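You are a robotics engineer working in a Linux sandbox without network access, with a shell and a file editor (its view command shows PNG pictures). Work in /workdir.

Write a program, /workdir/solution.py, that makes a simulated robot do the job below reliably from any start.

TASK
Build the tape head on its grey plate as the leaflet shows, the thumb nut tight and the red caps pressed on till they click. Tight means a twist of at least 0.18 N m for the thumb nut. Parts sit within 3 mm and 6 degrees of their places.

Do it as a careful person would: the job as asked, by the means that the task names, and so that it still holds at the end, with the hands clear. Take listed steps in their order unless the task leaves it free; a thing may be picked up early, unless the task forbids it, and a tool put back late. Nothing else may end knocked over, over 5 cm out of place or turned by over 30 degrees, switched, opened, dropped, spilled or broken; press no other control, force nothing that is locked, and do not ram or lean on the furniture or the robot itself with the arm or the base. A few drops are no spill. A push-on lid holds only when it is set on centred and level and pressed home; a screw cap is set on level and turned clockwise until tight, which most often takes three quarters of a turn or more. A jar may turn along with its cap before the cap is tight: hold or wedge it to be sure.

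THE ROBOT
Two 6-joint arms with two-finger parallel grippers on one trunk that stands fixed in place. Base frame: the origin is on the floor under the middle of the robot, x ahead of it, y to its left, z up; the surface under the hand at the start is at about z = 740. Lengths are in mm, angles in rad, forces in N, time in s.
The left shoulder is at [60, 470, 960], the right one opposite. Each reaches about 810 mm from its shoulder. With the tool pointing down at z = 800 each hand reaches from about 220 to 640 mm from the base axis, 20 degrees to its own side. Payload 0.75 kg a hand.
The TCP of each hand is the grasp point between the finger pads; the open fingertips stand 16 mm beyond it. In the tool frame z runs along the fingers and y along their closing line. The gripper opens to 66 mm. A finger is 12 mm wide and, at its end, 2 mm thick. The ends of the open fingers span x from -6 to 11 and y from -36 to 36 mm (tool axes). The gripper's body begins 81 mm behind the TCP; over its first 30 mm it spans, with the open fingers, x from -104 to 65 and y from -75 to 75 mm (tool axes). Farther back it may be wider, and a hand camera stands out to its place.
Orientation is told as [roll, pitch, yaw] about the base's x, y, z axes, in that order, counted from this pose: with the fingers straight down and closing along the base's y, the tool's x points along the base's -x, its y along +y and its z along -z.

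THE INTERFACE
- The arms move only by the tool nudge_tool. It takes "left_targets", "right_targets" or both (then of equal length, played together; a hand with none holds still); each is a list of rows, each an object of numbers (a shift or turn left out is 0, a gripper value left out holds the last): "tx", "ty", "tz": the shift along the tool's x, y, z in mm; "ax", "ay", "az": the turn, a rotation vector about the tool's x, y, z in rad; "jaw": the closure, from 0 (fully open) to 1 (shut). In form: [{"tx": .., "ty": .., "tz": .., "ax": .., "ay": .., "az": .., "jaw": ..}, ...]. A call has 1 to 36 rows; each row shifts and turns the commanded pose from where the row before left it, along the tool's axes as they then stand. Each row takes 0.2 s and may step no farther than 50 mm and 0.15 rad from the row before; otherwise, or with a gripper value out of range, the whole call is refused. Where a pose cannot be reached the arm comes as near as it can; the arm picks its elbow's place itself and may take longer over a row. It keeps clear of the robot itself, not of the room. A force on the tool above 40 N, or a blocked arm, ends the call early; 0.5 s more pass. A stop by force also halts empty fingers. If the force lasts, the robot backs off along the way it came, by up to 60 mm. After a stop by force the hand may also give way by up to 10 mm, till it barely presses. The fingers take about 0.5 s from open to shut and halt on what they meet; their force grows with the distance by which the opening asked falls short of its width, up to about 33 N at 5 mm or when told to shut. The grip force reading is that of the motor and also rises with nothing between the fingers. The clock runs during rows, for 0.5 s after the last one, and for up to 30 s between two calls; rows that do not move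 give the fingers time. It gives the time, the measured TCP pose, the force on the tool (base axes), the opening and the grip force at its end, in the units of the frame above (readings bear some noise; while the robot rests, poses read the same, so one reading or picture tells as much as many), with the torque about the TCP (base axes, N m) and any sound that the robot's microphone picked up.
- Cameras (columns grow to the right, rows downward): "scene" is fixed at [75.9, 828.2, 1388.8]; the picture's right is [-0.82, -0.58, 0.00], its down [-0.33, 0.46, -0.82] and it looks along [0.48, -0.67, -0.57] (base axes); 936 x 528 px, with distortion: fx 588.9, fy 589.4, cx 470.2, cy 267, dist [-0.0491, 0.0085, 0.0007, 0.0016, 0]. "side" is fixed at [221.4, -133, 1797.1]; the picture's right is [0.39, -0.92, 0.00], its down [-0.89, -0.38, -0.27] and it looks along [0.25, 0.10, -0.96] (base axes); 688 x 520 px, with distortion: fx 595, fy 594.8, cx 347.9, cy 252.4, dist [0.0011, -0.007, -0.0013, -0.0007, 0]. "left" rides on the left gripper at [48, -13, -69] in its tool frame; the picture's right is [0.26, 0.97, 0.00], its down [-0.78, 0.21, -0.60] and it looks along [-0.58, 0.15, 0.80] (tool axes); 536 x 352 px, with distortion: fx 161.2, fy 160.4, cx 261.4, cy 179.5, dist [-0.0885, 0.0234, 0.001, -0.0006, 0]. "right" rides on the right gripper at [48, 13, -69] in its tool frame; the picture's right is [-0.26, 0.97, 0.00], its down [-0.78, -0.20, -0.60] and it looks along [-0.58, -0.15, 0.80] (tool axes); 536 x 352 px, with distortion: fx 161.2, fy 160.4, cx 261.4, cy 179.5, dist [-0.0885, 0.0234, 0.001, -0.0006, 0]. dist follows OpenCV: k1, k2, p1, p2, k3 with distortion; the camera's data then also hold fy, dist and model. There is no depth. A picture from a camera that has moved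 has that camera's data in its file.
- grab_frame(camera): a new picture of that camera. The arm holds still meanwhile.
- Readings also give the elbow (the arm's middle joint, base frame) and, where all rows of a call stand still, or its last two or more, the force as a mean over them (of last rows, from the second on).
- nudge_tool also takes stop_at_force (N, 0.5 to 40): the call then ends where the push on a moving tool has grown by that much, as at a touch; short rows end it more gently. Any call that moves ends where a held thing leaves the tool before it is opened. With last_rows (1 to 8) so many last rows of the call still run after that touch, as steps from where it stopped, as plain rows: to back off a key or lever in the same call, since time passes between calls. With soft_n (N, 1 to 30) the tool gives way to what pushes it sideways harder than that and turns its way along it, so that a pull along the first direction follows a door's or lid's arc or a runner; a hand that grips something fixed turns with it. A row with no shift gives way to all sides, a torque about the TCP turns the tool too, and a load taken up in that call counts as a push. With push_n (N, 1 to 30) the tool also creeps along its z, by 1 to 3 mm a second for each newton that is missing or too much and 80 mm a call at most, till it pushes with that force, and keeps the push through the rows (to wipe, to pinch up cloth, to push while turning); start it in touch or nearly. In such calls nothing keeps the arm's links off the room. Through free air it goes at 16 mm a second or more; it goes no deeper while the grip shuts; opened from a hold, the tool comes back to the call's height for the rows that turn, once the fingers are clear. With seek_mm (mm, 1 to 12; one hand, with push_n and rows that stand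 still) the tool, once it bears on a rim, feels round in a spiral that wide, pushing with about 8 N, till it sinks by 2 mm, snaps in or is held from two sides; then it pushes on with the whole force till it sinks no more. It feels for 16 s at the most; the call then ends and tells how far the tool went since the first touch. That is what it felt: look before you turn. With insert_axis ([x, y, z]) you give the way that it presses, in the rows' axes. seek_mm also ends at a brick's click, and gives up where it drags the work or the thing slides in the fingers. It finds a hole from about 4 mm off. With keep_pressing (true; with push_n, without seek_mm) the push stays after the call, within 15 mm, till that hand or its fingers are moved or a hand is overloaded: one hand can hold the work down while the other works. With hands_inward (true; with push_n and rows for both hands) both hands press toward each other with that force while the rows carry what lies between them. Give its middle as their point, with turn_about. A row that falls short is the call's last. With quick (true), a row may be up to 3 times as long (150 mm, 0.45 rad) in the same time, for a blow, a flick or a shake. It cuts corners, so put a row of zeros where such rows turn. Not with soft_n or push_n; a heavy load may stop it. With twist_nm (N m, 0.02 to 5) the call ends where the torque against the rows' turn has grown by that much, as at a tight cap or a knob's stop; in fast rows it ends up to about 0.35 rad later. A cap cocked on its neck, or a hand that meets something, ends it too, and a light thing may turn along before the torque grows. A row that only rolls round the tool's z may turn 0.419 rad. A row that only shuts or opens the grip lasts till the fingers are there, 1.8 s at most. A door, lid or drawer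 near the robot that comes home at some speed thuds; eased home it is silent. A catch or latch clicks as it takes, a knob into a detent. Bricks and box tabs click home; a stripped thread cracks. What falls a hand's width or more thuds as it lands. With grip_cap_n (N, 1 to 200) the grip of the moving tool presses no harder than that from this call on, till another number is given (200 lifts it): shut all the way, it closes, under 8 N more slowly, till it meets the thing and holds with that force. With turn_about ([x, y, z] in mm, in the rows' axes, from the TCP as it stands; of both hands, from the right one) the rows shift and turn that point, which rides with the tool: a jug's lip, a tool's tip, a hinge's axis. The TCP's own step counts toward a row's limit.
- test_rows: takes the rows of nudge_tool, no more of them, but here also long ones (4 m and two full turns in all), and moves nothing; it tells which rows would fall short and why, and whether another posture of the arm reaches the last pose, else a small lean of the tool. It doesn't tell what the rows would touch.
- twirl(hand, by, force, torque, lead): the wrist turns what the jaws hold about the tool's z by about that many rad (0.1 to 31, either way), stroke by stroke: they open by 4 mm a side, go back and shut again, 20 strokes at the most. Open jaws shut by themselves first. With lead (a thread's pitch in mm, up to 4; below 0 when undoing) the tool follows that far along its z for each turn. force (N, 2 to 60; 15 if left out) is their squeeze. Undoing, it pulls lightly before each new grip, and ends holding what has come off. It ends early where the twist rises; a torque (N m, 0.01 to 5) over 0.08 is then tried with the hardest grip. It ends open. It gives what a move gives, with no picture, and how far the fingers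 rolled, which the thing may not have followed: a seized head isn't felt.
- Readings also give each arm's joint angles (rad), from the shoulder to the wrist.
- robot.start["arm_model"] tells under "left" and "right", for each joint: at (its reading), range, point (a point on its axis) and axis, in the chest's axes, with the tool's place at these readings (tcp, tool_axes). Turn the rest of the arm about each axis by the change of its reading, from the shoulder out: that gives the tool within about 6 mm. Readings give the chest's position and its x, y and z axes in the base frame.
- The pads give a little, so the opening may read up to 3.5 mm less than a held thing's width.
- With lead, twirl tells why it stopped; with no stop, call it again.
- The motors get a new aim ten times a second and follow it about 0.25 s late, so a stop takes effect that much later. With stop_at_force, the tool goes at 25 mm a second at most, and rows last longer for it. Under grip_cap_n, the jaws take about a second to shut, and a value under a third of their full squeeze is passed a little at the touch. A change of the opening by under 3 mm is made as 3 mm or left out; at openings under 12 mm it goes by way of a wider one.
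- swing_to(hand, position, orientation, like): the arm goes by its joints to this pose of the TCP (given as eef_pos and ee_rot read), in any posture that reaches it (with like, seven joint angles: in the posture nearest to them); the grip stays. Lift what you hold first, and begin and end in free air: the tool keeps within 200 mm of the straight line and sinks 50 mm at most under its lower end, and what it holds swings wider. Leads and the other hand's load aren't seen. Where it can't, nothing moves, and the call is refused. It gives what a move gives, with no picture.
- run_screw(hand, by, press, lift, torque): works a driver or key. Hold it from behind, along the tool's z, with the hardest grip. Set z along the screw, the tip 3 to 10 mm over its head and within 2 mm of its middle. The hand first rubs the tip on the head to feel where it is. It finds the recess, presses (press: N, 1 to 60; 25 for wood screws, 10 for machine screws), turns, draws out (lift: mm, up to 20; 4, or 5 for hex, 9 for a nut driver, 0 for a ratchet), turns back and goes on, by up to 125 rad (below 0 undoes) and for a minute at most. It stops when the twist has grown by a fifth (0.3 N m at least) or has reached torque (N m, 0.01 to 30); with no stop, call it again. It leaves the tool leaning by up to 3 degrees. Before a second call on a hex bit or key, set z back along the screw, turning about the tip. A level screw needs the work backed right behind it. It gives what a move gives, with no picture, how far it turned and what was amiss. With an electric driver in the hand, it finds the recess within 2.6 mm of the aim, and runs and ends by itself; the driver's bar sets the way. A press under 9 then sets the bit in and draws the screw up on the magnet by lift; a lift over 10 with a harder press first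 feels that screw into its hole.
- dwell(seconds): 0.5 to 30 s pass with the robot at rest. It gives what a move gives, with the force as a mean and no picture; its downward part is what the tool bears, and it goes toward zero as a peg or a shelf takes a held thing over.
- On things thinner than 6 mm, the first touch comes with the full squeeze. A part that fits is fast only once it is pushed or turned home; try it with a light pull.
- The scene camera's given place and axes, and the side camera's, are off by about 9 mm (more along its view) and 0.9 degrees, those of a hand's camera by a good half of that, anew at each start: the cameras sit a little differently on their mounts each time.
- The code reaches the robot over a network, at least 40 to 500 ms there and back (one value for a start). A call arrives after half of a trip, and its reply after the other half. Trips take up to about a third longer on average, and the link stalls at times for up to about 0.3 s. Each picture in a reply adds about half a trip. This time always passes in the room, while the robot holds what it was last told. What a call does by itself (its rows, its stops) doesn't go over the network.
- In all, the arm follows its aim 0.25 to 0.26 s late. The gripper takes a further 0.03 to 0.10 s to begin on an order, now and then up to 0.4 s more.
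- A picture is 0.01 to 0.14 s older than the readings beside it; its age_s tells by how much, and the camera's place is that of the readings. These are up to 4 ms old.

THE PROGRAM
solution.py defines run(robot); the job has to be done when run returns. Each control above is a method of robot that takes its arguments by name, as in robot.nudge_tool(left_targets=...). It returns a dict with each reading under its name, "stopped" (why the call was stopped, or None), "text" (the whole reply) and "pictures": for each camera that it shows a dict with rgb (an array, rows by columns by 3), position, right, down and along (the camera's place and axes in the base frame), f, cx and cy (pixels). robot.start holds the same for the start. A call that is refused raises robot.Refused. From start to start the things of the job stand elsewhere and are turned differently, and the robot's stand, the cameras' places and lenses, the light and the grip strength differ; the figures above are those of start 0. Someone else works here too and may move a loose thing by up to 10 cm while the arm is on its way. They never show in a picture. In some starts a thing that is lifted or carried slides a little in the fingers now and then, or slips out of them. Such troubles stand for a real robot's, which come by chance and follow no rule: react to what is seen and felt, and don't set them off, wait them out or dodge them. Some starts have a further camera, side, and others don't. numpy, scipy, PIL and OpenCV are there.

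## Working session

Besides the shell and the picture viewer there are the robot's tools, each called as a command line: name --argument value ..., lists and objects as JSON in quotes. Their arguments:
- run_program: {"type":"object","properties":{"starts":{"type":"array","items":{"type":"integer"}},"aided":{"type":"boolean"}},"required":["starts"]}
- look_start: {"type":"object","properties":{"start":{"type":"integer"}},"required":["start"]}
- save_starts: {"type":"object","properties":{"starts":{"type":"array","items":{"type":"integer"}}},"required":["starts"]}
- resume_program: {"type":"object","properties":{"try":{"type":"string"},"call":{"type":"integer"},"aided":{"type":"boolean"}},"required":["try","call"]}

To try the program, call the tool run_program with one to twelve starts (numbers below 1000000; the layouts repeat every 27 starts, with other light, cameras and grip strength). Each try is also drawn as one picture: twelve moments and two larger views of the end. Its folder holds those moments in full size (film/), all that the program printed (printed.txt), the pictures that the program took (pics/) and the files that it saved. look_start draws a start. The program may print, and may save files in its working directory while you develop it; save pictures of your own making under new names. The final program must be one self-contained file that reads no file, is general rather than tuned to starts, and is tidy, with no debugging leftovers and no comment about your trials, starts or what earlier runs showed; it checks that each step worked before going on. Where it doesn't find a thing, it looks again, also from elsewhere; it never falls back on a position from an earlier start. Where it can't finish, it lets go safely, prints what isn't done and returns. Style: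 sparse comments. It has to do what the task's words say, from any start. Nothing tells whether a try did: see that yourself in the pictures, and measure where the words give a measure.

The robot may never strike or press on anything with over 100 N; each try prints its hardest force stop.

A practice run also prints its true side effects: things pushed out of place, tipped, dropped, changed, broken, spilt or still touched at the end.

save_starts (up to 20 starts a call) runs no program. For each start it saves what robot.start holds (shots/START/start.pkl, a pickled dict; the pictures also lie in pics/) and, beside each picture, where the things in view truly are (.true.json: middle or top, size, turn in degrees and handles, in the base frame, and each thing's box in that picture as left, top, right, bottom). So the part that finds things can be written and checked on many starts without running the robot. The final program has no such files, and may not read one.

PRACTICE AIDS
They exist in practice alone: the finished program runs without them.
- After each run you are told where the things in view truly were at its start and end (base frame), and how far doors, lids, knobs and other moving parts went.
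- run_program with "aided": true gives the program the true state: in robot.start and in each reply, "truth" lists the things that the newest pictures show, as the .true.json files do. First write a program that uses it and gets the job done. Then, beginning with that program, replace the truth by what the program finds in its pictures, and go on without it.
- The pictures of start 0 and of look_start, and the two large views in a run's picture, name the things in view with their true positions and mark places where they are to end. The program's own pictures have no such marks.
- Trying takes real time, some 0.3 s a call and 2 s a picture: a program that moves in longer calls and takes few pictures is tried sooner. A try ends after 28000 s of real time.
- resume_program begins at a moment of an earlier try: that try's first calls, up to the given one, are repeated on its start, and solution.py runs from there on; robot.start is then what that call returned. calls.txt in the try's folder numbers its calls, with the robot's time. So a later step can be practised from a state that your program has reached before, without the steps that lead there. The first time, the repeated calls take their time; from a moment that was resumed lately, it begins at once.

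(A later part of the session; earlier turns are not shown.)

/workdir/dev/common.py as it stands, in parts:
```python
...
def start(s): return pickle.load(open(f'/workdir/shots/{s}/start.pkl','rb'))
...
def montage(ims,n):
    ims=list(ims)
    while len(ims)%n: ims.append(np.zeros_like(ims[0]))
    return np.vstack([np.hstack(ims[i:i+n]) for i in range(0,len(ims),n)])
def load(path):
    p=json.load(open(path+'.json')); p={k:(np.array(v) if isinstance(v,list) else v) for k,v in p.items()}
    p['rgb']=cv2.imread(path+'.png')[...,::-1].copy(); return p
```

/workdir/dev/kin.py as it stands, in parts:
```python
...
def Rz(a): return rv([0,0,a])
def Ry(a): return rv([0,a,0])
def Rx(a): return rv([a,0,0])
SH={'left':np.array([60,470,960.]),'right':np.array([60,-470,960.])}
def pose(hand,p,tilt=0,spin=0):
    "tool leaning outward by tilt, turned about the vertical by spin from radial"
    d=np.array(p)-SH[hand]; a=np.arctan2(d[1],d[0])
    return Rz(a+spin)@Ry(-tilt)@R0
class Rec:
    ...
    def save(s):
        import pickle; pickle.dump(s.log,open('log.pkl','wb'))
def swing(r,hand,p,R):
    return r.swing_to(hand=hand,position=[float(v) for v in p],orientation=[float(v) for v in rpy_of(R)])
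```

```bash
cd /workdir/dev; cat >> kin.py <<'E'
L1,L2,L3,BEND=305.94,300.,200.,np.arctan2(60,300)
def fk(hand,q):
    "q: yaw (about +z), shoulder, elbow, roll, wrist, twist"
    R=Rz(q[0])@Ry(q[1]); p=SH[hand]+R@[60,0,300]
    R=R@Ry(q[2]-np.pi/2+BEND); p=p+R@[L2,0,0]
    R=R@Rx(q[3])@Ry(q[4])@Rx(q[5])
    return p+R@[L3,0,0],R@np.array([[0,0,1],[0,1,0],[-1,0,0.]])
E
python3 -c "
from kin import *
from common import *
for s in (0,1,2,3):
  S=start(s)
  for h in ('left','right'):
    m=S['arm_model'][h]; P=np.array(m['point']); a=m['at']
    u=P[3]-P[1]; f=P[5]-P[3]; t=np.array(m['tcp'])-P[5]
    el=lambda v:np.arctan2(np.hypot(v[0],v[1]),v[2])
    print(h,np.round([np.linalg.norm(u),np.linalg.norm(f),np.linalg.norm(t)],2),np.round([np.arctan2(u[1],u[0]),a[0],el(u)-a[1],el(f)-el(u)-a[3],np.pi-el(f)-a[5],a[6]],4),np.round(np.array(m['tcp'])+S['chest position']-S[h+'_eef_pos'],2),S[h+'_ee_rot'])
L=pickle.load(open('../runs/005_start1/log.pkl','rb'))
for i,(n,k,r) in enumerate(L):
    if i<8 or (i<154 and i%2==0) or i>295: print(i,str(k.get('left_targets',n))[:24],r['time_s'],r['left_eef_pos'],r['left_ee_rot'],np.delete(r['left_joint angles'],2).tolist(),r['left_force'],r['left_gripper_width'])
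"
```

```text
left [305.83 300.04 199.83] [-1.0685  1.0685  0.1961 -0.1963 -0.0159  1.0641] [ 0.1  0.2 -0.2] [0.014, 0.007, -0.004]
right [305.87 300.02 199.72] [ 0.6092  0.6091  0.1959 -0.1956 -0.0153  0.6044] [ 0.1 -0.   0. ] [-0.009, 0.011, 0.003]
left [305.85 300.04 199.73] [-1.071   1.0709  0.1959 -0.1959 -0.0178  1.0654] [ 0.1  0.  -0.2] [0.016, 0.007, -0.005]
right [305.86 300.06 199.82] [ 0.881   0.8807  0.1958 -0.1958 -0.0157  0.8772] [ 0.   0.  -0.2] [-0.012, 0.01, 0.003]
left [305.87 300.03 199.73] [-0.9058  0.9062  0.1958 -0.1959 -0.0158  0.902 ] [ 0.3 -0.1  0. ] [0.012, 0.01, -0.003]
right [305.86 299.99 199.78] [-0.7826 -0.7817  0.1959 -0.196  -0.028  -0.7796] [ 0.2  0.3 -0.1] [0.017, 0.021, -0.002]
left [305.9  299.99 199.72] [-0.8828  0.883   0.196  -0.1958 -0.0152  0.8796] [0.  0.1 0.1] [0.01, 0.009, -0.002]
right [305.8  300.03 199.72] [ 0.9145  0.9146  0.1959 -0.1959 -0.0129  0.9107] [0.  0.1 0. ] [-0.011, 0.005, 0.004]
0 start 0.0 [281.2, 65.2, 1079.1] [0.016, 0.007, -0.005] [1.072, 0.401, 0.948, 0.0, 1.81, 1.065] [0.4, -0.9, -0.2] 66.1
1 swing_to 1.8 [281.1, 65.4, 1079.2] [0.018, 0.009, -0.005] [1.072, 0.401, 0.946, 0.0, 1.812, 1.065] [-0.6, 1.4, 0.5] 66.1
2 swing_to 3.7 [398.8, 201.9, 887.0] [0.0, 0.035, -0.665] [0.668, 0.387, 1.628, 0.0, 1.162, 0.003] [9.9, -8.1, -1.4] 66.1
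3 dwell 5.6 [398.2, 202.4, 887.2] [0.0, 0.031, -0.665] [0.67, 0.382, 1.634, 0.0, 1.159, 0.003] [9.1, -6.9, -1.8] 66.1
4 dwell 9.5 [397.9, 202.6, 887.4] [0.0, 0.031, -0.665] [0.67, 0.38, 1.637, 0.0, 1.157, 0.003] [7.6, -5.2, -0.9] 66.1
5 [{}] 10.6 [397.9, 202.6, 887.5] [0.0, 0.031, -0.665] [0.67, 0.38, 1.637, 0.0, 1.157, 0.003] [7.2, -6.1, -1.3] 66.1
6 [{}] 11.7 [397.8, 202.7, 887.6] [0.0, 0.031, -0.665] [0.67, 0.379, 1.637, 0.0, 1.157, 0.003] [7.8, -5.3, -1.0] 66.1
7 [{}] 12.9 [397.8, 202.7, 887.7] [0.0, 0.031, -0.665] [0.67, 0.379, 1.637, 0.0, 1.157, 0.003] [5.7, -5.2, -2.4] 66.1
8 [{'tx': 1}] 14.0 [397.8, 202.6, 887.8] [0.0, 0.031, -0.665] [0.67, 0.379, 1.637, 0.0, 1.157, 0.003] [7.8, -4.9, -1.6] 66.1
10 [{'tx': 1}] 16.3 [395.9, 204.2, 886.7] [0.0, 0.033, -0.667] [0.67, 0.375, 1.648, 0.0, 1.154, 0.003] [9.9, -7.4, -1.7] 66.1
12 [{'tx': 1}] 18.6 [394.9, 204.8, 886.8] [0.0, 0.033, -0.667] [0.67, 0.372, 1.655, 0.0, 1.15, 0.003] [9.3, -7.8, -2.2] 66.1
14 [{'tx': 1}] 20.9 [392.4, 206.4, 887.4] [0.0, 0.033, -0.667] [0.67, 0.361, 1.667, 0.0, 1.147, 0.003] [10.7, -7.3, -1.0] 66.1
16 [{'tx': 1}] 23.1 [390.8, 208.0, 887.2] [0.0, 0.033, -0.667] [0.67, 0.354, 1.677, 0.0, 1.143, 0.003] [9.2, -7.8, -1.9] 66.1
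18 [{'tx': 1}] 25.4 [389.4, 209.0, 887.9] [0.0, 0.031, -0.667] [0.67, 0.349, 1.686, 0.0, 1.14, 0.003] [9.5, -7.0, -1.5] 66.1
20 [{'tx': -1}] 27.7 [389.1, 209.1, 888.0] [0.002, 0.031, -0.667] [0.67, 0.347, 1.688, 0.0, 1.14, 0.003] [8.7, -6.8, -0.9] 66.1
22 [{'tx': -1}] 29.9 [389.2, 209.1, 888.2] [0.002, 0.031, -0.667] [0.67, 0.347, 1.688, -0.002, 1.138, 0.003] [-0.1, 1.5, -3.3] 66.1
24 [{'tx': -1}] 32.2 [390.5, 208.0, 889.9] [0.002, 0.024, -0.666] [0.67, 0.346, 1.682, -0.002, 1.14, 0.003] [-4.3, 3.6, -2.1] 66.1
26 [{'tx': -1}] 34.5 [392.4, 206.8, 892.0] [0.002, 0.019, -0.667] [0.67, 0.346, 1.674, -0.002, 1.143, 0.003] [-6.5, 5.3, -1.8] 66.1
28 [{'tx': -1}] 36.7 [394.6, 204.7, 894.2] [0.002, 0.016, -0.667] [0.67, 0.349, 1.66, -0.002, 1.148, 0.003] [-7.9, 6.3, -1.4] 66.1
30 [{'tx': -1}] 39.0 [396.3, 203.5, 894.2] [0.002, 0.016, -0.667] [0.67, 0.356, 1.651, -0.002, 1.152, 0.003] [-8.0, 6.4, -0.5] 66.1
32 [{'tx': -1}] 41.3 [397.5, 202.4, 893.7] [0.002, 0.016, -0.667] [0.67, 0.361, 1.644, -0.002, 1.152, 0.003] [-7.5, 5.8, -2.1] 66.1
34 [{'tx': -1}] 43.6 [398.9, 201.6, 893.3] [0.002, 0.016, -0.667] [0.67, 0.367, 1.635, -0.002, 1.155, 0.003] [-7.7, 6.3, -1.1] 66.1
36 [{'tx': -1}] 45.9 [400.6, 200.0, 893.8] [0.002, 0.016, -0.667] [0.67, 0.372, 1.625, -0.002, 1.161, 0.003] [-8.3, 6.3, -0.7] 66.1
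38 [{'tx': -1}] 48.1 [402.4, 199.0, 894.0] [0.002, 0.016, -0.667] [0.67, 0.379, 1.614, -0.002, 1.164, 0.003] [-8.4, 6.3, -1.5] 66.1
40 [{'tx': -1}] 50.4 [403.8, 197.5, 893.5] [0.002, 0.016, -0.667] [0.67, 0.386, 1.606, -0.002, 1.166, 0.003] [-8.2, 6.9, -0.5] 66.1
42 [{'tx': -1}] 52.6 [405.5, 196.2, 893.5] [0.002, 0.016, -0.667] [0.67, 0.391, 1.595, -0.002, 1.171, 0.003] [-7.8, 6.8, -0.7] 66.1
44 [{'tx': 1}] 55.0 [406.0, 196.1, 893.8] [0.002, 0.016, -0.668] [0.67, 0.393, 1.592, -0.002, 1.173, 0.003] [-7.2, 5.8, -0.2] 66.1
46 [{'tx': 1}] 57.2 [406.1, 196.0, 893.7] [0.002, 0.016, -0.668] [0.67, 0.394, 1.592, -0.002, 1.173, 0.003] [3.4, -1.9, 1.1] 66.1
48 [{'tx': 1}] 59.5 [404.4, 197.1, 891.8] [0.002, 0.023, -0.669] [0.67, 0.394, 1.599, -0.002, 1.173, 0.003] [6.5, -6.0, 1.1] 66.1
50 [{'tx': 1}] 61.7 [402.0, 198.8, 889.2] [0.002, 0.03, -0.668] [0.67, 0.393, 1.609, -0.002, 1.169, 0.003] [8.1, -7.3, -1.0] 66.1
52 [{'tx': 1}] 64.0 [400.5, 200.1, 886.8] [0.002, 0.033, -0.668] [0.67, 0.393, 1.618, -0.002, 1.164, 0.003] [10.8, -7.0, -0.7] 66.1
54 [{'tx': 1}] 66.2 [399.1, 201.1, 886.6] [0.002, 0.032, -0.668] [0.67, 0.387, 1.628, -0.002, 1.159, 0.003] [9.9, -7.9, -1.1] 66.1
56 [{'ty': 1}] 68.5 [398.0, 202.0, 886.6] [0.002, 0.033, -0.668] [0.67, 0.384, 1.634, -0.002, 1.157, 0.002] [7.1, -5.7, -1.7] 66.1
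58 [{'ty': 1}] 70.8 [399.3, 204.0, 886.9] [0.002, 0.032, -0.668] [0.665, 0.382, 1.635, -0.002, 1.157, -0.003] [7.9, -5.9, -2.1] 66.1
60 [{'ty': 1}] 73.0 [400.1, 205.5, 886.8] [0.001, 0.031, -0.67] [0.661, 0.38, 1.637, -0.002, 1.155, -0.007] [7.4, -6.0, -1.6] 66.1
62 [{'ty': 1}] 75.4 [401.1, 206.8, 887.3] [0.001, 0.031, -0.67] [0.658, 0.38, 1.637, -0.002, 1.155, -0.012] [3.9, -3.0, -2.4] 66.1
64 [{'ty': 1}] 77.6 [402.1, 207.8, 887.6] [0.0, 0.032, -0.669] [0.654, 0.379, 1.637, -0.002, 1.155, -0.014] [6.6, -5.8, -1.1] 66.1
66 [{'ty': 1}] 79.9 [403.1, 209.6, 887.8] [0.0, 0.03, -0.669] [0.649, 0.379, 1.639, -0.002, 1.155, -0.019] [6.8, -5.7, -0.7] 66.1
68 [{'ty': -1}] 82.2 [404.3, 211.2, 887.8] [0.0, 0.03, -0.669] [0.646, 0.377, 1.639, -0.002, 1.155, -0.023] [4.5, -2.9, -2.1] 66.1
70 [{'ty': -1}] 84.4 [403.7, 210.4, 888.0] [0.0, 0.03, -0.669] [0.648, 0.377, 1.639, -0.002, 1.155, -0.021] [5.9, -4.3, -1.9] 66.1
72 [{'ty': -1}] 86.6 [402.6, 209.2, 888.2] [0.0, 0.028, -0.669] [0.651, 0.377, 1.639, -0.002, 1.155, -0.017] [3.1, -2.7, -2.4] 66.1
74 [{'ty': -1}] 88.9 [401.3, 207.1, 888.5] [0.001, 0.028, -0.67] [0.658, 0.375, 1.639, -0.002, 1.155, -0.012] [2.2, -1.6, -1.5] 66.1
76 [{'ty': -1}] 91.2 [400.4, 206.1, 888.7] [0.001, 0.028, -0.67] [0.66, 0.375, 1.639, -0.002, 1.155, -0.009] [2.3, -0.9, -2.0] 66.1
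78 [{'ty': -1}] 93.5 [398.5, 203.5, 888.9] [0.001, 0.026, -0.67] [0.667, 0.375, 1.639, -0.002, 1.155, -0.003] [4.8, -3.2, -0.7] 66.1
80 [{'ty': -1}] 95.7 [397.9, 203.0, 888.9] [0.001, 0.026, -0.668] [0.67, 0.375, 1.639, -0.002, 1.155, 0.0] [3.0, -1.7, -2.2] 66.1
82 [{'ty': -1}] 98.0 [396.5, 201.1, 889.1] [0.001, 0.026, -0.668] [0.675, 0.374, 1.639, -0.002, 1.155, 0.005] [4.0, -2.4, -0.7] 66.1
84 [{'ty': -1}] 100.3 [395.1, 199.5, 889.4] [0.001, 0.026, -0.668] [0.679, 0.374, 1.641, -0.002, 1.155, 0.01] [4.0, -2.0, -1.7] 66.1
86 [{'ty': -1}] 102.5 [394.1, 197.9, 889.4] [0.002, 0.026, -0.67] [0.684, 0.374, 1.641, -0.002, 1.155, 0.014] [3.7, -3.8, -0.7] 66.1
88 [{'ty': -1}] 104.7 [392.5, 196.2, 889.5] [0.002, 0.026, -0.671] [0.689, 0.374, 1.641, -0.002, 1.155, 0.019] [3.3, -2.3, -0.7] 66.1
90 [{'ty': -1}] 107.0 [391.1, 194.7, 889.4] [0.002, 0.025, -0.67] [0.695, 0.374, 1.641, -0.002, 1.155, 0.024] [3.6, -1.9, -0.5] 66.1
92 [{'ty': 1}] 109.2 [390.6, 194.0, 889.7] [0.002, 0.025, -0.67] [0.696, 0.372, 1.641, -0.002, 1.154, 0.026] [2.7, -2.7, -0.7] 66.1
94 [{'ty': 1}] 111.5 [391.0, 194.4, 889.9] [0.002, 0.025, -0.67] [0.695, 0.372, 1.641, -0.002, 1.154, 0.024] [0.3, -0.1, -1.2] 66.1
96 [{'ty': 1}] 113.7 [392.1, 196.1, 890.3] [0.002, 0.025, -0.67] [0.689, 0.372, 1.641, -0.002, 1.154, 0.019] [1.5, -0.7, -0.3] 66.1
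98 [{'ty': 1}] 116.0 [393.3, 197.2, 890.1] [0.002, 0.024, -0.669] [0.688, 0.372, 1.641, -0.002, 1.154, 0.017] [2.9, -1.4, -1.7] 66.1
100 [{'ty': 1}] 118.2 [394.8, 199.1, 890.3] [0.002, 0.024, -0.669] [0.681, 0.37, 1.641, -0.002, 1.154, 0.012] [0.9, -1.0, -1.2] 66.1
102 [{'ty': 1}] 120.5 [395.8, 200.4, 890.4] [0.002, 0.023, -0.669] [0.677, 0.37, 1.641, -0.002, 1.154, 0.009] [-0.9, 0.1, -1.5] 66.1
104 [{'tz': 1}] 122.8 [396.7, 201.3, 890.6] [0.002, 0.023, -0.669] [0.674, 0.37, 1.641, -0.002, 1.154, 0.005] [2.0, -2.3, -0.1] 66.1
106 [{'tz': 1}] 125.0 [397.1, 201.1, 890.5] [0.002, 0.021, -0.668] [0.674, 0.37, 1.642, -0.002, 1.152, 0.005] [3.5, -1.9, 0.8] 66.1
108 [{'tz': 1}] 127.2 [397.6, 200.9, 890.3] [0.002, 0.018, -0.668] [0.674, 0.37, 1.642, -0.002, 1.147, 0.005] [0.6, -0.2, 2.6] 66.1
110 [{'tz': 1}] 129.4 [398.5, 201.0, 889.1] [0.002, 0.012, -0.668] [0.672, 0.37, 1.646, -0.002, 1.138, 0.003] [3.3, -2.5, 3.2] 66.1
112 [{'tz': 1}] 131.7 [398.9, 200.7, 888.1] [0.002, 0.009, -0.669] [0.672, 0.372, 1.648, -0.002, 1.133, 0.003] [0.2, -1.5, 3.9] 66.1
114 [{'tz': 1}] 134.0 [399.0, 200.7, 887.1] [0.002, 0.009, -0.669] [0.672, 0.374, 1.649, -0.002, 1.129, 0.003] [0.2, -1.6, 4.1] 66.1
116 [{'tz': -1}] 136.3 [399.3, 200.5, 885.8] [0.002, 0.009, -0.669] [0.672, 0.375, 1.651, -0.002, 1.124, 0.003] [-0.8, 0.4, 3.9] 66.1
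118 [{'tz': -1}] 138.5 [398.9, 200.8, 885.5] [0.002, 0.01, -0.669] [0.672, 0.375, 1.651, -0.002, 1.126, 0.003] [-1.8, 0.5, -1.0] 66.1
120 [{'tz': -1}] 140.8 [397.8, 201.7, 885.3] [0.002, 0.017, -0.668] [0.672, 0.375, 1.651, -0.002, 1.133, 0.003] [-2.5, 2.1, -1.5] 66.1
122 [{'tz': -1}] 143.1 [397.3, 202.0, 885.3] [0.002, 0.021, -0.668] [0.672, 0.375, 1.651, -0.002, 1.136, 0.003] [0.7, -0.1, -1.2] 66.1
124 [{'tz': -1}] 145.4 [396.6, 202.8, 885.8] [0.002, 0.024, -0.669] [0.672, 0.375, 1.651, -0.002, 1.141, 0.003] [-1.7, 1.2, -3.1] 66.1
126 [{'tz': -1}] 147.6 [396.1, 203.2, 886.5] [0.002, 0.03, -0.668] [0.672, 0.375, 1.648, -0.002, 1.15, 0.003] [-3.5, 2.9, -4.1] 66.1
128 [{'tz': -1}] 149.8 [395.7, 203.3, 887.1] [0.002, 0.033, -0.668] [0.672, 0.375, 1.646, -0.002, 1.154, 0.003] [-3.0, 0.6, -5.2] 66.1
130 [{'tz': -1}] 152.1 [395.4, 203.7, 887.8] [0.002, 0.035, -0.668] [0.672, 0.374, 1.644, -0.002, 1.159, 0.003] [-1.8, 1.3, -5.0] 66.1
132 [{'tz': -1}] 154.4 [395.3, 203.8, 888.8] [0.002, 0.037, -0.669] [0.672, 0.374, 1.644, -0.002, 1.162, 0.003] [-0.8, -0.2, -4.7] 66.1
134 [{'tz': -1}] 156.6 [395.7, 203.3, 890.9] [0.002, 0.037, -0.669] [0.672, 0.372, 1.637, -0.002, 1.169, 0.003] [0.7, -0.2, -5.5] 66.1
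136 [{'tz': -1}] 158.9 [395.3, 203.8, 891.4] [0.002, 0.04, -0.669] [0.672, 0.372, 1.635, -0.002, 1.175, 0.003] [0.6, -0.7, -4.8] 66.1
138 [{'tz': -1}] 161.1 [395.9, 203.2, 893.9] [0.002, 0.038, -0.669] [0.672, 0.37, 1.63, -0.002, 1.182, 0.003] [1.5, -1.8, -5.9] 66.1
140 [{'tz': 1}] 163.3 [395.9, 203.6, 895.1] [0.002, 0.04, -0.669] [0.672, 0.368, 1.628, -0.002, 1.185, 0.003] [3.1, -1.9, -4.2] 66.1
142 [{'tz': 1}] 165.6 [396.4, 203.0, 895.9] [0.002, 0.036, -0.669] [0.672, 0.367, 1.628, -0.002, 1.183, 0.003] [3.7, -2.1, -1.2] 66.1
144 [{'tz': 1}] 167.8 [397.1, 202.5, 896.1] [0.002, 0.032, -0.668] [0.672, 0.367, 1.628, -0.002, 1.18, 0.003] [1.9, -1.1, -0.6] 66.1
146 [{'tz': 1}] 170.1 [397.7, 201.9, 896.0] [0.001, 0.026, -0.668] [0.672, 0.367, 1.628, -0.002, 1.175, 0.003] [3.4, -2.3, 0.1] 66.1
148 [{'tz': 1}] 172.4 [398.7, 201.2, 895.9] [0.002, 0.019, -0.668] [0.672, 0.365, 1.628, -0.002, 1.168, 0.003] [3.8, -3.9, 0.8] 66.1
150 [{'tz': 1}] 174.6 [398.2, 201.3, 894.7] [0.002, 0.017, -0.669] [0.672, 0.365, 1.634, -0.002, 1.161, 0.003] [4.9, -4.5, 1.5] 66.1
152 [{'ax': 0.005}] 176.8 [398.2, 200.8, 894.4] [-0.002, 0.016, -0.668] [0.672, 0.365, 1.635, 0.002, 1.159, 0.002] [3.9, -3.7, 2.8] 66.1
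296 [{'tx': 30}] 340.9 [374.9, 220.4, 888.7] [0.004, 0.031, -0.667] [0.672, 0.293, 1.768, -0.003, 1.112, 0.005] [9.3, -6.8, -1.0] 66.1
297 dwell 342.3 [374.4, 221.1, 888.8] [0.004, 0.031, -0.667] [0.672, 0.29, 1.773, -0.003, 1.11, 0.005] [8.1, -6.2, -2.1] 66.1
298 dwell 345.2 [374.2, 221.2, 888.9] [0.004, 0.031, -0.667] [0.672, 0.29, 1.775, -0.003, 1.11, 0.005] [7.3, -4.7, -1.3] 66.1
299 [{'tx': -30}] 346.4 [395.7, 204.1, 893.6] [0.004, 0.016, -0.667] [0.672, 0.354, 1.655, -0.003, 1.15, 0.005] [-8.4, 5.8, -0.9] 66.1
300 dwell 347.8 [396.4, 203.2, 893.6] [0.004, 0.016, -0.668] [0.672, 0.358, 1.649, -0.003, 1.152, 0.005] [-7.8, 6.7, -1.2] 66.1
301 dwell 350.8 [396.8, 202.9, 893.8] [0.004, 0.016, -0.668] [0.672, 0.358, 1.648, -0.003, 1.152, 0.005] [-6.3, 4.6, 0.3] 66.1
302 [{'tx': -30}] 351.9 [418.8, 185.6, 892.7] [0.004, 0.017, -0.668] [0.672, 0.447, 1.508, -0.003, 1.204, 0.003] [-8.3, 6.0, -1.1] 66.1
303 dwell 353.3 [419.4, 185.1, 893.3] [0.004, 0.017, -0.668] [0.672, 0.449, 1.504, -0.005, 1.206, 0.003] [-8.3, 6.4, -1.2] 66.1
304 dwell 356.3 [419.8, 184.9, 893.5] [0.004, 0.016, -0.668] [0.672, 0.449, 1.503, -0.005, 1.208, 0.003] [-6.3, 4.2, -0.2] 66.1
305 [{'tx': 30}] 357.4 [398.4, 201.5, 887.4] [0.003, 0.032, -0.669] [0.672, 0.384, 1.632, -0.005, 1.159, 0.005] [9.8, -7.5, -1.8] 66.1
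306 dwell 358.8 [397.5, 202.3, 886.7] [0.003, 0.033, -0.669] [0.672, 0.382, 1.637, -0.005, 1.157, 0.005] [8.6, -8.1, -2.6] 66.1
307 dwell 361.8 [397.3, 202.5, 886.9] [0.005, 0.033, -0.669] [0.672, 0.38, 1.639, -0.005, 1.157, 0.005] [7.7, -6.7, -1.3] 66.1
308 [{'ty': 30}] 362.9 [414.9, 227.2, 887.0] [0.002, 0.033, -0.665] [0.602, 0.379, 1.641, -0.005, 1.155, -0.063] [6.2, -3.7, -3.1] 66.1
309 dwell 364.3 [414.9, 227.2, 887.2] [0.002, 0.033, -0.667] [0.602, 0.379, 1.641, -0.005, 1.155, -0.065] [5.7, -3.7, -2.5] 66.1
310 dwell 367.2 [414.9, 227.0, 887.6] [0.002, 0.031, -0.667] [0.602, 0.377, 1.641, -0.005, 1.155, -0.065] [3.9, -2.8, -1.7] 66.1
311 [{'ty': -30}] 368.4 [396.8, 202.1, 887.7] [0.005, 0.032, -0.677] [0.674, 0.379, 1.639, -0.005, 1.155, -0.002] [6.2, -4.4, -1.6] 66.1
312 dwell 369.8 [396.7, 202.2, 887.8] [0.005, 0.032, -0.675] [0.674, 0.377, 1.641, -0.005, 1.155, 0.0] [5.6, -5.7, -0.9] 66.1
313 dwell 372.7 [396.7, 202.3, 888.0] [0.006, 0.03, -0.675] [0.674, 0.377, 1.641, -0.005, 1.155, 0.0] [4.2, -4.2, -1.2] 66.1
314 [{'ty': -30}] 373.8 [378.5, 180.4, 888.0] [0.002, 0.029, -0.677] [0.738, 0.377, 1.639, 0.0, 1.155, 0.061] [3.9, -3.8, -1.4] 66.1
315 dwell 375.2 [378.5, 180.4, 888.1] [0.002, 0.029, -0.677] [0.738, 0.377, 1.639, 0.0, 1.155, 0.061] [4.2, -3.1, -2.3] 66.1
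316 dwell 378.1 [378.6, 180.4, 888.4] [0.002, 0.028, -0.677] [0.738, 0.377, 1.639, 0.0, 1.155, 0.061] [2.8, -2.8, -2.9] 66.1
317 [{'ty': 30}] 379.2 [397.9, 203.8, 888.7] [0.0, 0.028, -0.666] [0.667, 0.375, 1.641, 0.0, 1.155, 0.0] [6.3, -3.8, -2.4] 66.1
318 dwell 380.7 [397.9, 203.8, 888.8] [0.0, 0.028, -0.668] [0.667, 0.374, 1.641, 0.0, 1.155, -0.002] [4.7, -4.2, -1.9] 66.1
319 dwell 383.6 [397.7, 203.8, 889.0] [0.0, 0.028, -0.668] [0.667, 0.374, 1.642, 0.0, 1.155, -0.002] [5.4, -3.8, -2.0] 66.1
320 [{'tz': 30}] 384.7 [399.0, 202.8, 868.2] [0.0, 0.008, -0.668] [0.667, 0.398, 1.679, 0.0, 1.075, -0.002] [1.4, -0.9, 3.6] 66.1
321 dwell 386.2 [398.9, 202.9, 867.8] [0.0, 0.008, -0.668] [0.667, 0.4, 1.681, 0.0, 1.072, -0.002] [2.0, -0.7, 4.7] 66.1
322 dwell 389.1 [398.8, 203.0, 866.9] [0.0, 0.01, -0.668] [0.668, 0.4, 1.682, 0.0, 1.072, -0.002] [0.5, 0.2, 3.8] 66.1
323 [{'tz': -30}] 390.2 [395.5, 205.1, 882.1] [0.0, 0.038, -0.668] [0.668, 0.382, 1.653, 0.0, 1.147, -0.002] [0.1, 0.1, -5.9] 66.1
324 dwell 391.6 [395.7, 205.2, 882.8] [0.0, 0.038, -0.668] [0.668, 0.382, 1.651, 0.0, 1.148, -0.002] [0.2, -0.3, -5.4] 66.1
325 dwell 394.6 [396.0, 204.8, 883.8] [0.0, 0.037, -0.668] [0.668, 0.38, 1.649, 0.0, 1.148, -0.002] [-0.1, -1.0, -5.6] 66.1
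326 [{'tz': -30}] 395.7 [396.1, 204.4, 912.7] [0.0, 0.039, -0.67] [0.668, 0.344, 1.602, 0.0, 1.236, -0.002] [0.9, -0.4, -5.2] 66.1
327 dwell 397.1 [396.4, 204.2, 913.4] [0.0, 0.039, -0.67] [0.668, 0.344, 1.6, 0.0, 1.237, -0.002] [-0.2, -0.3, -4.9] 66.1
328 dwell 400.0 [396.8, 204.0, 914.4] [0.0, 0.037, -0.67] [0.668, 0.342, 1.599, 0.0, 1.237, -0.002] [2.2, -2.0, -4.5] 66.1
329 [{'tz': 30}] 401.1 [399.8, 201.8, 898.6] [0.0, 0.007, -0.669] [0.668, 0.356, 1.634, 0.0, 1.161, -0.002] [1.7, -1.2, 2.9] 66.1
330 dwell 402.6 [399.6, 201.5, 897.8] [0.0, 0.007, -0.67] [0.668, 0.358, 1.635, 0.0, 1.159, -0.002] [0.6, -0.7, 3.7] 66.1
331 dwell 405.5 [399.3, 202.1, 897.0] [0.0, 0.009, -0.67] [0.668, 0.358, 1.637, 0.0, 1.157, -0.002] [0.0, -1.0, 3.6] 66.1
332 [{'jaw': 0.1}] 406.8 [399.3, 202.1, 896.8] [0.0, 0.009, -0.67] [0.668, 0.358, 1.637, 0.0, 1.157, -0.002] [0.6, -0.5, 4.0] 59.1
333 [{'jaw': 0.2}] 408.0 [399.4, 202.0, 896.5] [0.0, 0.009, -0.67] [0.668, 0.358, 1.637, 0.0, 1.155, -0.002] [-0.4, -0.6, 3.6] 52.8
334 [{'jaw': 0.3}] 409.1 [399.2, 201.8, 896.4] [0.0, 0.009, -0.67] [0.668, 0.358, 1.637, 0.0, 1.155, -0.002] [-1.6, -0.5, 2.1] 45.8
335 [{'jaw': 0.5}] 410.6 [399.1, 201.8, 896.2] [0.0, 0.009, -0.67] [0.668, 0.36, 1.639, 0.0, 1.155, -0.002] [-0.1, 0.3, 3.0] 32.9
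336 [{'jaw': 0.7}] 411.9 [399.0, 201.9, 896.0] [0.0, 0.009, -0.67] [0.668, 0.36, 1.639, 0.0, 1.155, -0.002] [0.3, 0.6, 2.2] 19.9
337 [{'jaw': 0.8}] 413.3 [398.8, 202.0, 896.1] [0.0, 0.011, -0.67] [0.668, 0.36, 1.639, 0.0, 1.154, -0.002] [0.6, 0.3, 1.9] 12.9
338 [{'jaw': 0.9}] 414.6 [398.8, 202.0, 895.9] [0.0, 0.011, -0.67] [0.668, 0.36, 1.639, 0.0, 1.154, -0.002] [0.4, 1.8, 2.2] 5.9
339 [{'jaw': 1.0}] 415.9 [398.7, 202.1, 895.8] [0.0, 0.011, -0.67] [0.668, 0.36, 1.639, 0.0, 1.154, -0.002] [-1.0, 0.6, 1.9] 0.0
340 [{'jaw': 0.5}] 417.2 [398.6, 202.1, 895.7] [0.0, 0.011, -0.67] [0.668, 0.36, 1.639, 0.0, 1.154, -0.002] [-0.4, -0.6, 1.3] 32.9
341 [{'jaw': 0.0}] 418.6 [398.7, 202.2, 895.4] [0.0, 0.012, -0.67] [0.668, 0.36, 1.641, 0.0, 1.154, -0.002] [-0.7, 0.2, 0.8] 66.1
```

```bash
cd /workdir/dev; cat > expB.py <<'E'
def run(robot):
    r=Rec(robot); T=robot.start['truth']
    P=[t for t in T if 'plate' in t['name']]
    c=np.array(P[0]['centre'][:2]+[0]) if P else np.array([535,78,0.])
    rng=np.random.default_rng(1)
    p=[300,-450,1000]; swing(r,'right',p,pose('right',p))
    def look(h,p,tilt,spin):
        if swing(r,h,p,pose(h,p,tilt,spin)) is None: return
        r.dwell(seconds=0.5); r.grab_frame(camera=h)
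    for dx,dy,z,tilt,spin in [(-30,60,930,0,0),(-60,0,930,.2,0),(0,70,890,0,0),(-20,70,890,0,.7),(-20,70,900,0,1.5),(-40,70,900,0,-.7),(-40,60,930,0,-1.6),(-70,60,960,0,2.6),
        (-40,-50,880,.4,0),(20,-50,870,.6,0),(20,-90,870,.7,0),(-45,-100,870,.6,0),(-45,-100,900,.4,.5),(-100,0,900,0,.6),(-110,100,880,0,.6),(-100,60,1000,0,.3),(-20,120,880,.3,-.5),(-20,120,880,.6,0),(-60,100,900,-.3,0),(-120,0,860,.5,.8)]:
        look('left',c+[dx,dy,z],tilt,spin)
    for t in T:
        if t['name'] in ('brake ring','reel hub','amber tape roll'):
            p=np.array(t['centre'])
            far=np.linalg.norm((p-SH['left'])[:2])>560
            look('left',[p[0],p[1],900],.4*far,0)
            look('left',[p[0],p[1],t['foot_top_z'][1]+45],.4*far,0)
            look('left',[p[0],p[1],t['foot_top_z'][1]+45],.8,0)
            swing(r,'left',[p[0],p[1],900],pose('left',p,.4))
    p=[380,450,900]; swing(r,'left',p,pose('left',p))
    for j in (0,.25,.5,.7,.85,1,0):
        r.nudge_tool(left_targets=[{'jaw':j}]); r.dwell(seconds=.5); r.grab_frame(camera='left')
    for t in T:
        if t['name'] in ('clamp disc','spacer sleeve','guide roller','pinch roller','felt wiper','thumb nut','retaining cap'):
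            p=np.array(t['centre'])
            d=np.linalg.norm((p-SH['right'])[:2]); tl=np.arcsin(np.clip((d-560)/200,0,.9))
            swing(r,'right',[p[0],p[1],900],pose('right',p,tl))
            look('right',[p[0],p[1],825],tl,0)
            look('right',[p[0],p[1],825],max(.7,tl),0)
            swing(r,'right',[p[0],p[1],900],pose('right',p,tl))
    for dx,dy,z,tilt,spin in [(-100,-100,900,.2,0),(-50,-120,900,.4,0),(-60,-60,900,.6,0),(-130,-40,900,.3,-.5),(0,-120,900,.6,0),(-100,-100,980,.3,.5)]:
        look('right',c+[dx,dy,z],tilt,spin)
    for j in (0,.25,.5,.7,.85,1,0):
        r.nudge_tool(right_targets=[{'jaw':j}]); r.dwell(seconds=.5); r.grab_frame(camera='right')
    r.save()
E
cat kin.py expB.py > ../solution.py
```

```text
(no output)
```

run_program --starts '[1,8,13]' --aided true

```text
start 1: the program ran to its end; ended at 319 s after 232 calls; force stops 4, the hardest at 60 N; side effects: none; picture: runs/006_start1/film.png
truly, at the start (base frame, mm): brake ring middle [421.0, 449.0, 745.0], turned -81.0 degrees; reel hub middle [337.0, 329.0, 757.0], turned 18.0 degrees; amber tape roll middle [585.0, 400.0, 755.0], turned 135.0 degrees; clamp disc middle [545.0, -284.0, 748.0], turned -162.0 degrees; spacer sleeve middle [414.0, -250.0, 746.0], turned -86.0 degrees; guide roller middle [300.0, -172.0, 759.0], turned 141.0 degrees; pinch roller middle [641.0, -206.0, 759.0], turned -102.0 degrees; guide roller middle [381.0, -296.0, 759.0], turned 91.0 degrees; felt wiper middle [405.0, -134.0, 763.0], turned 61.0 degrees; thumb nut middle [634.0, -291.0, 748.0], turned 90.0 degrees; retaining cap middle [398.0, -197.0, 747.0], turned -82.0 degrees; retaining cap middle [496.0, -116.0, 747.0], turned -145.0 degrees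; retaining cap middle [554.0, -161.0, 747.0], turned -21.0 degrees; tape head plate middle [435.0, 78.0, 789.0], turned -90.0 degrees; leaflet middle [611.0, 78.0, 883.0], turned -90.0 degrees; red plug middle [219.0, -434.0, 746.0], turned -90.0 degrees
truly, at the end (base frame, mm): brake ring middle [421.0, 449.0, 745.0], turned -81.0 degrees; reel hub middle [337.0, 329.0, 757.0], turned 18.0 degrees; amber tape roll middle [585.0, 400.0, 755.0], turned 135.0 degrees; clamp disc middle [545.0, -284.0, 748.0], turned -162.0 degrees; spacer sleeve middle [414.0, -250.0, 746.0], turned -86.0 degrees; guide roller middle [300.0, -172.0, 759.0], turned 141.0 degrees; pinch roller middle [641.0, -206.0, 759.0], turned -102.0 degrees; guide roller middle [381.0, -296.0, 759.0], turned 91.0 degrees; felt wiper middle [405.0, -134.0, 763.0], turned 61.0 degrees; thumb nut middle [606.0, -353.0, 748.0], turned 74.0 degrees; retaining cap middle [398.0, -197.0, 747.0], turned -82.0 degrees; retaining cap middle [496.0, -116.0, 747.0], turned -145.0 degrees; retaining cap middle [554.0, -161.0, 747.0], turned -21.0 degrees; tape head plate middle [435.0, 78.0, 789.0], turned -90.0 degrees; orange carton middle [260.0, 665.0, 751.0], turned -94.0 degrees; leaflet middle [616.0, 75.0, 883.0], turned -87.0 degrees

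start 8: the program ran to its end; ended at 230 s after 232 calls; force stops 2, the hardest at 58 N; side effects: none; picture: runs/006_start8/film.png
truly, at the start (base frame, mm): brake ring middle [461.0, 389.0, 745.0], turned 48.0 degrees; reel hub middle [314.0, 318.0, 757.0], turned -50.0 degrees; amber tape roll middle [594.0, 418.0, 755.0], turned -152.0 degrees; clamp disc middle [572.0, -260.0, 748.0], turned -6.0 degrees; spacer sleeve middle [468.0, -222.0, 746.0], turned -24.0 degrees; guide roller middle [313.0, 130.0, 759.0], turned -52.0 degrees; pinch roller middle [349.0, -132.0, 759.0], turned -99.0 degrees; guide roller middle [309.0, -266.0, 759.0], turned -63.0 degrees; felt wiper middle [536.0, -181.0, 763.0], turned 91.0 degrees; thumb nut middle [314.0, -34.0, 748.0], turned 30.0 degrees; retaining cap middle [374.0, -78.0, 747.0], turned 114.0 degrees; retaining cap middle [427.0, -125.0, 747.0], turned 180.0 degrees; retaining cap middle [391.0, -206.0, 747.0], turned 143.0 degrees; tape head plate middle [435.0, 78.0, 789.0], turned -90.0 degrees; leaflet middle [611.0, 78.0, 883.0], turned -90.0 degrees; red plug middle [219.0, -434.0, 746.0], turned -90.0 degrees
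truly, at the end (base frame, mm): brake ring middle [461.0, 389.0, 745.0], turned 48.0 degrees; reel hub middle [314.0, 318.0, 757.0], turned -50.0 degrees; amber tape roll middle [594.0, 418.0, 755.0], turned -152.0 degrees; clamp disc middle [572.0, -260.0, 748.0], turned -6.0 degrees; spacer sleeve middle [468.0, -222.0, 746.0], turned -24.0 degrees; guide roller middle [313.0, 130.0, 759.0], turned -52.0 degrees; pinch roller middle [349.0, -132.0, 759.0], turned -99.0 degrees; guide roller middle [309.0, -266.0, 759.0], turned -63.0 degrees; felt wiper middle [536.0, -181.0, 763.0], turned 91.0 degrees; thumb nut middle [314.0, -34.0, 748.0], turned 30.0 degrees; retaining cap middle [374.0, -78.0, 747.0], turned 114.0 degrees; retaining cap middle [427.0, -125.0, 747.0], turned 180.0 degrees; retaining cap middle [391.0, -206.0, 747.0], turned 143.0 degrees; tape head plate middle [435.0, 78.0, 789.0], turned -90.0 degrees; orange carton middle [260.0, 665.0, 751.0], turned -94.0 degrees; leaflet middle [617.0, 77.0, 883.0], turned -88.0 degrees

start 13: the program ran to its end; ended at 228 s after 232 calls; force stops 0; side effects: none; picture: runs/006_start13/film.png
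truly, at the start (base frame, mm): brake ring middle [370.0, 441.0, 745.0], turned 161.0 degrees; reel hub middle [416.0, 294.0, 757.0], turned 20.0 degrees; amber tape roll middle [622.0, 466.0, 755.0], turned -67.0 degrees; clamp disc middle [667.0, -263.0, 748.0], turned -12.0 degrees; spacer sleeve middle [507.0, -230.0, 746.0], turned 6.0 degrees; guide roller middle [552.0, -213.0, 759.0], turned -25.0 degrees; pinch roller middle [365.0, 26.0, 759.0], turned 118.0 degrees; guide roller middle [383.0, -249.0, 759.0], turned -127.0 degrees; felt wiper middle [688.0, -169.0, 763.0], turned 130.0 degrees; thumb nut middle [366.0, -186.0, 748.0], turned -61.0 degrees; retaining cap middle [367.0, 83.0, 747.0], turned -126.0 degrees; retaining cap middle [475.0, -284.0, 747.0], turned -104.0 degrees; retaining cap middle [403.0, -102.0, 747.0], turned -100.0 degrees; tape head plate middle [485.0, 78.0, 789.0], turned -90.0 degrees; leaflet middle [654.0, 86.0, 883.0], turned -89.0 degrees
truly, at the end (base frame, mm): brake ring middle [370.0, 441.0, 745.0], turned 161.0 degrees; reel hub middle [417.0, 293.0, 757.0], turned 21.0 degrees; amber tape roll middle [622.0, 466.0, 755.0], turned -67.0 degrees; clamp disc middle [667.0, -263.0, 748.0], turned -12.0 degrees; spacer sleeve middle [507.0, -230.0, 746.0], turned 6.0 degrees; guide roller middle [552.0, -213.0, 759.0], turned -25.0 degrees; pinch roller middle [365.0, 26.0, 759.0], turned 118.0 degrees; guide roller middle [383.0, -249.0, 759.0], turned -127.0 degrees; felt wiper middle [688.0, -169.0, 763.0], turned 130.0 degrees; thumb nut middle [366.0, -186.0, 748.0], turned -61.0 degrees; retaining cap middle [367.0, 83.0, 747.0], turned -126.0 degrees; retaining cap middle [475.0, -284.0, 747.0], turned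 -104.0 degrees; retaining cap middle [403.0, -102.0, 747.0], turned -100.0 degrees; tape head plate middle [485.0, 78.0, 789.0], turned -90.0 degrees; orange carton middle [310.0, 665.0, 751.0], turned -94.0 degrees; leaflet middle [654.0, 87.0, 883.0], turned -89.0 degrees
```

```bash
ls /workdir/runs
```

```text
002_start1
004_start1
005_start1
005_start2
006_start1
006_start13
006_start8
```

```bash
cd /workdir/dev; cat >> common.py <<'E'
def shots(run):
    L=pickle.load(open(f'/workdir/runs/{run}/log.pkl','rb')); out=[]; last=None
    for n,k,r in L:
        if 'time_s' in r: last=r
        if n=='grab_frame':
            h=k['camera']; p=dict(r['pictures'][h]); p['hand']=h; p['read']=last; p['truth']=r.get('truth'); out.append(p)
    return out
E
python3 -c "
from common import *
for run in ('006_start1','006_start8'):
  L=pickle.load(open(f'../runs/{run}/log.pkl','rb'))
  for i,(n,k,r) in enumerate(L):
    if r.get('stopped') or 'refused' in r: print(run,i,k,r.get('stopped'),r.get('refused'),r.get('left_eef_pos'),r.get('right_eef_pos'))
S=shots('006_start8'); print(len(S), S[0]['truth'][:2])
ims=[]
for i,p in enumerate(S[:20]):
    im=p['rgb'][::-1,::-1].copy(); cv2.putText(im,str(i),(5,25),0,1,(255,255,0),2); ims.append(im)
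save('a',montage(ims[:18],3))
"
```

```text
006_start1 85 {'hand': 'left', 'position': [585.0, 400.0, 815.0], 'orientation': [0.0, 0.0, -0.13255153229667402]} stopped (left hand): the force on the tool passed its limit at 54 N (the readings are from after the stop); the commanded pose is now the measured one None [583.1, 392.3, 889.0] [298.2, -449.8, 996.9]
006_start1 162 {'hand': 'right', 'position': [634.0, -291.0, 900.0], 'orientation': [0.0, -0.20780660142723972, 0.3022895712927963]} stopped (right hand): the force on the tool passed its limit at 40 N (the readings are from after the stop); the commanded pose is now the measured one None [377.3, 450.3, 895.1] [611.5, -272.1, 890.8]
006_start1 163 {'hand': 'right', 'position': [634.0, -291.0, 825.0], 'orientation': [0.0, -0.20780660142723972, 0.3022895712927963]} stopped (right hand): the force on the tool passed its limit at 48 N (the readings are from after the stop); the commanded pose is now the measured one None [377.3, 450.3, 895.2] [613.0, -269.2, 889.5]
006_start1 169 {'hand': 'right', 'position': [634.0, -291.0, 900.0], 'orientation': [0.0, -0.20780660142723972, 0.3022895712927963]} stopped (right hand): the force on the tool passed its limit at 60 N (the readings are from after the stop); the commanded pose is now the measured one None [377.3, 450.3, 895.2] [629.4, -279.7, 857.2]
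006_start8 82 {'hand': 'left', 'position': [594.0, 418.0, 900.0], 'orientation': [0.0, 0.0, -0.09707221915662737]} stopped (left hand): the force on the tool passed its limit at 40 N (the readings are from after the stop); the commanded pose is now the measured one None [583.0, 409.2, 895.8] [297.9, -450.1, 996.1]
006_start8 85 {'hand': 'left', 'position': [594.0, 418.0, 815.0], 'orientation': [0.0, 0.0, -0.09707221915662737]} stopped (left hand): the force on the tool passed its limit at 58 N (the readings are from after the stop); the commanded pose is now the measured one None [588.0, 403.4, 891.3] [297.9, -450.1, 996.1]
69 [{'name': 'brake ring', 'centre': [461.0, 389.0, 745.0], 'size': [44.0, 44.0, 10.0], 'yaw': 48.0, 'tilt': 0, 'foot_top_z': [740.0, 750.0]}, {'name': 'reel hub', 'centre': [314.0, 318.0, 757.0], 'size': [120.0, 120.0, 34.0], 'yaw': -50.0, 'tilt': 0, 'foot_top_z': [740.0, 773.0]}]
```

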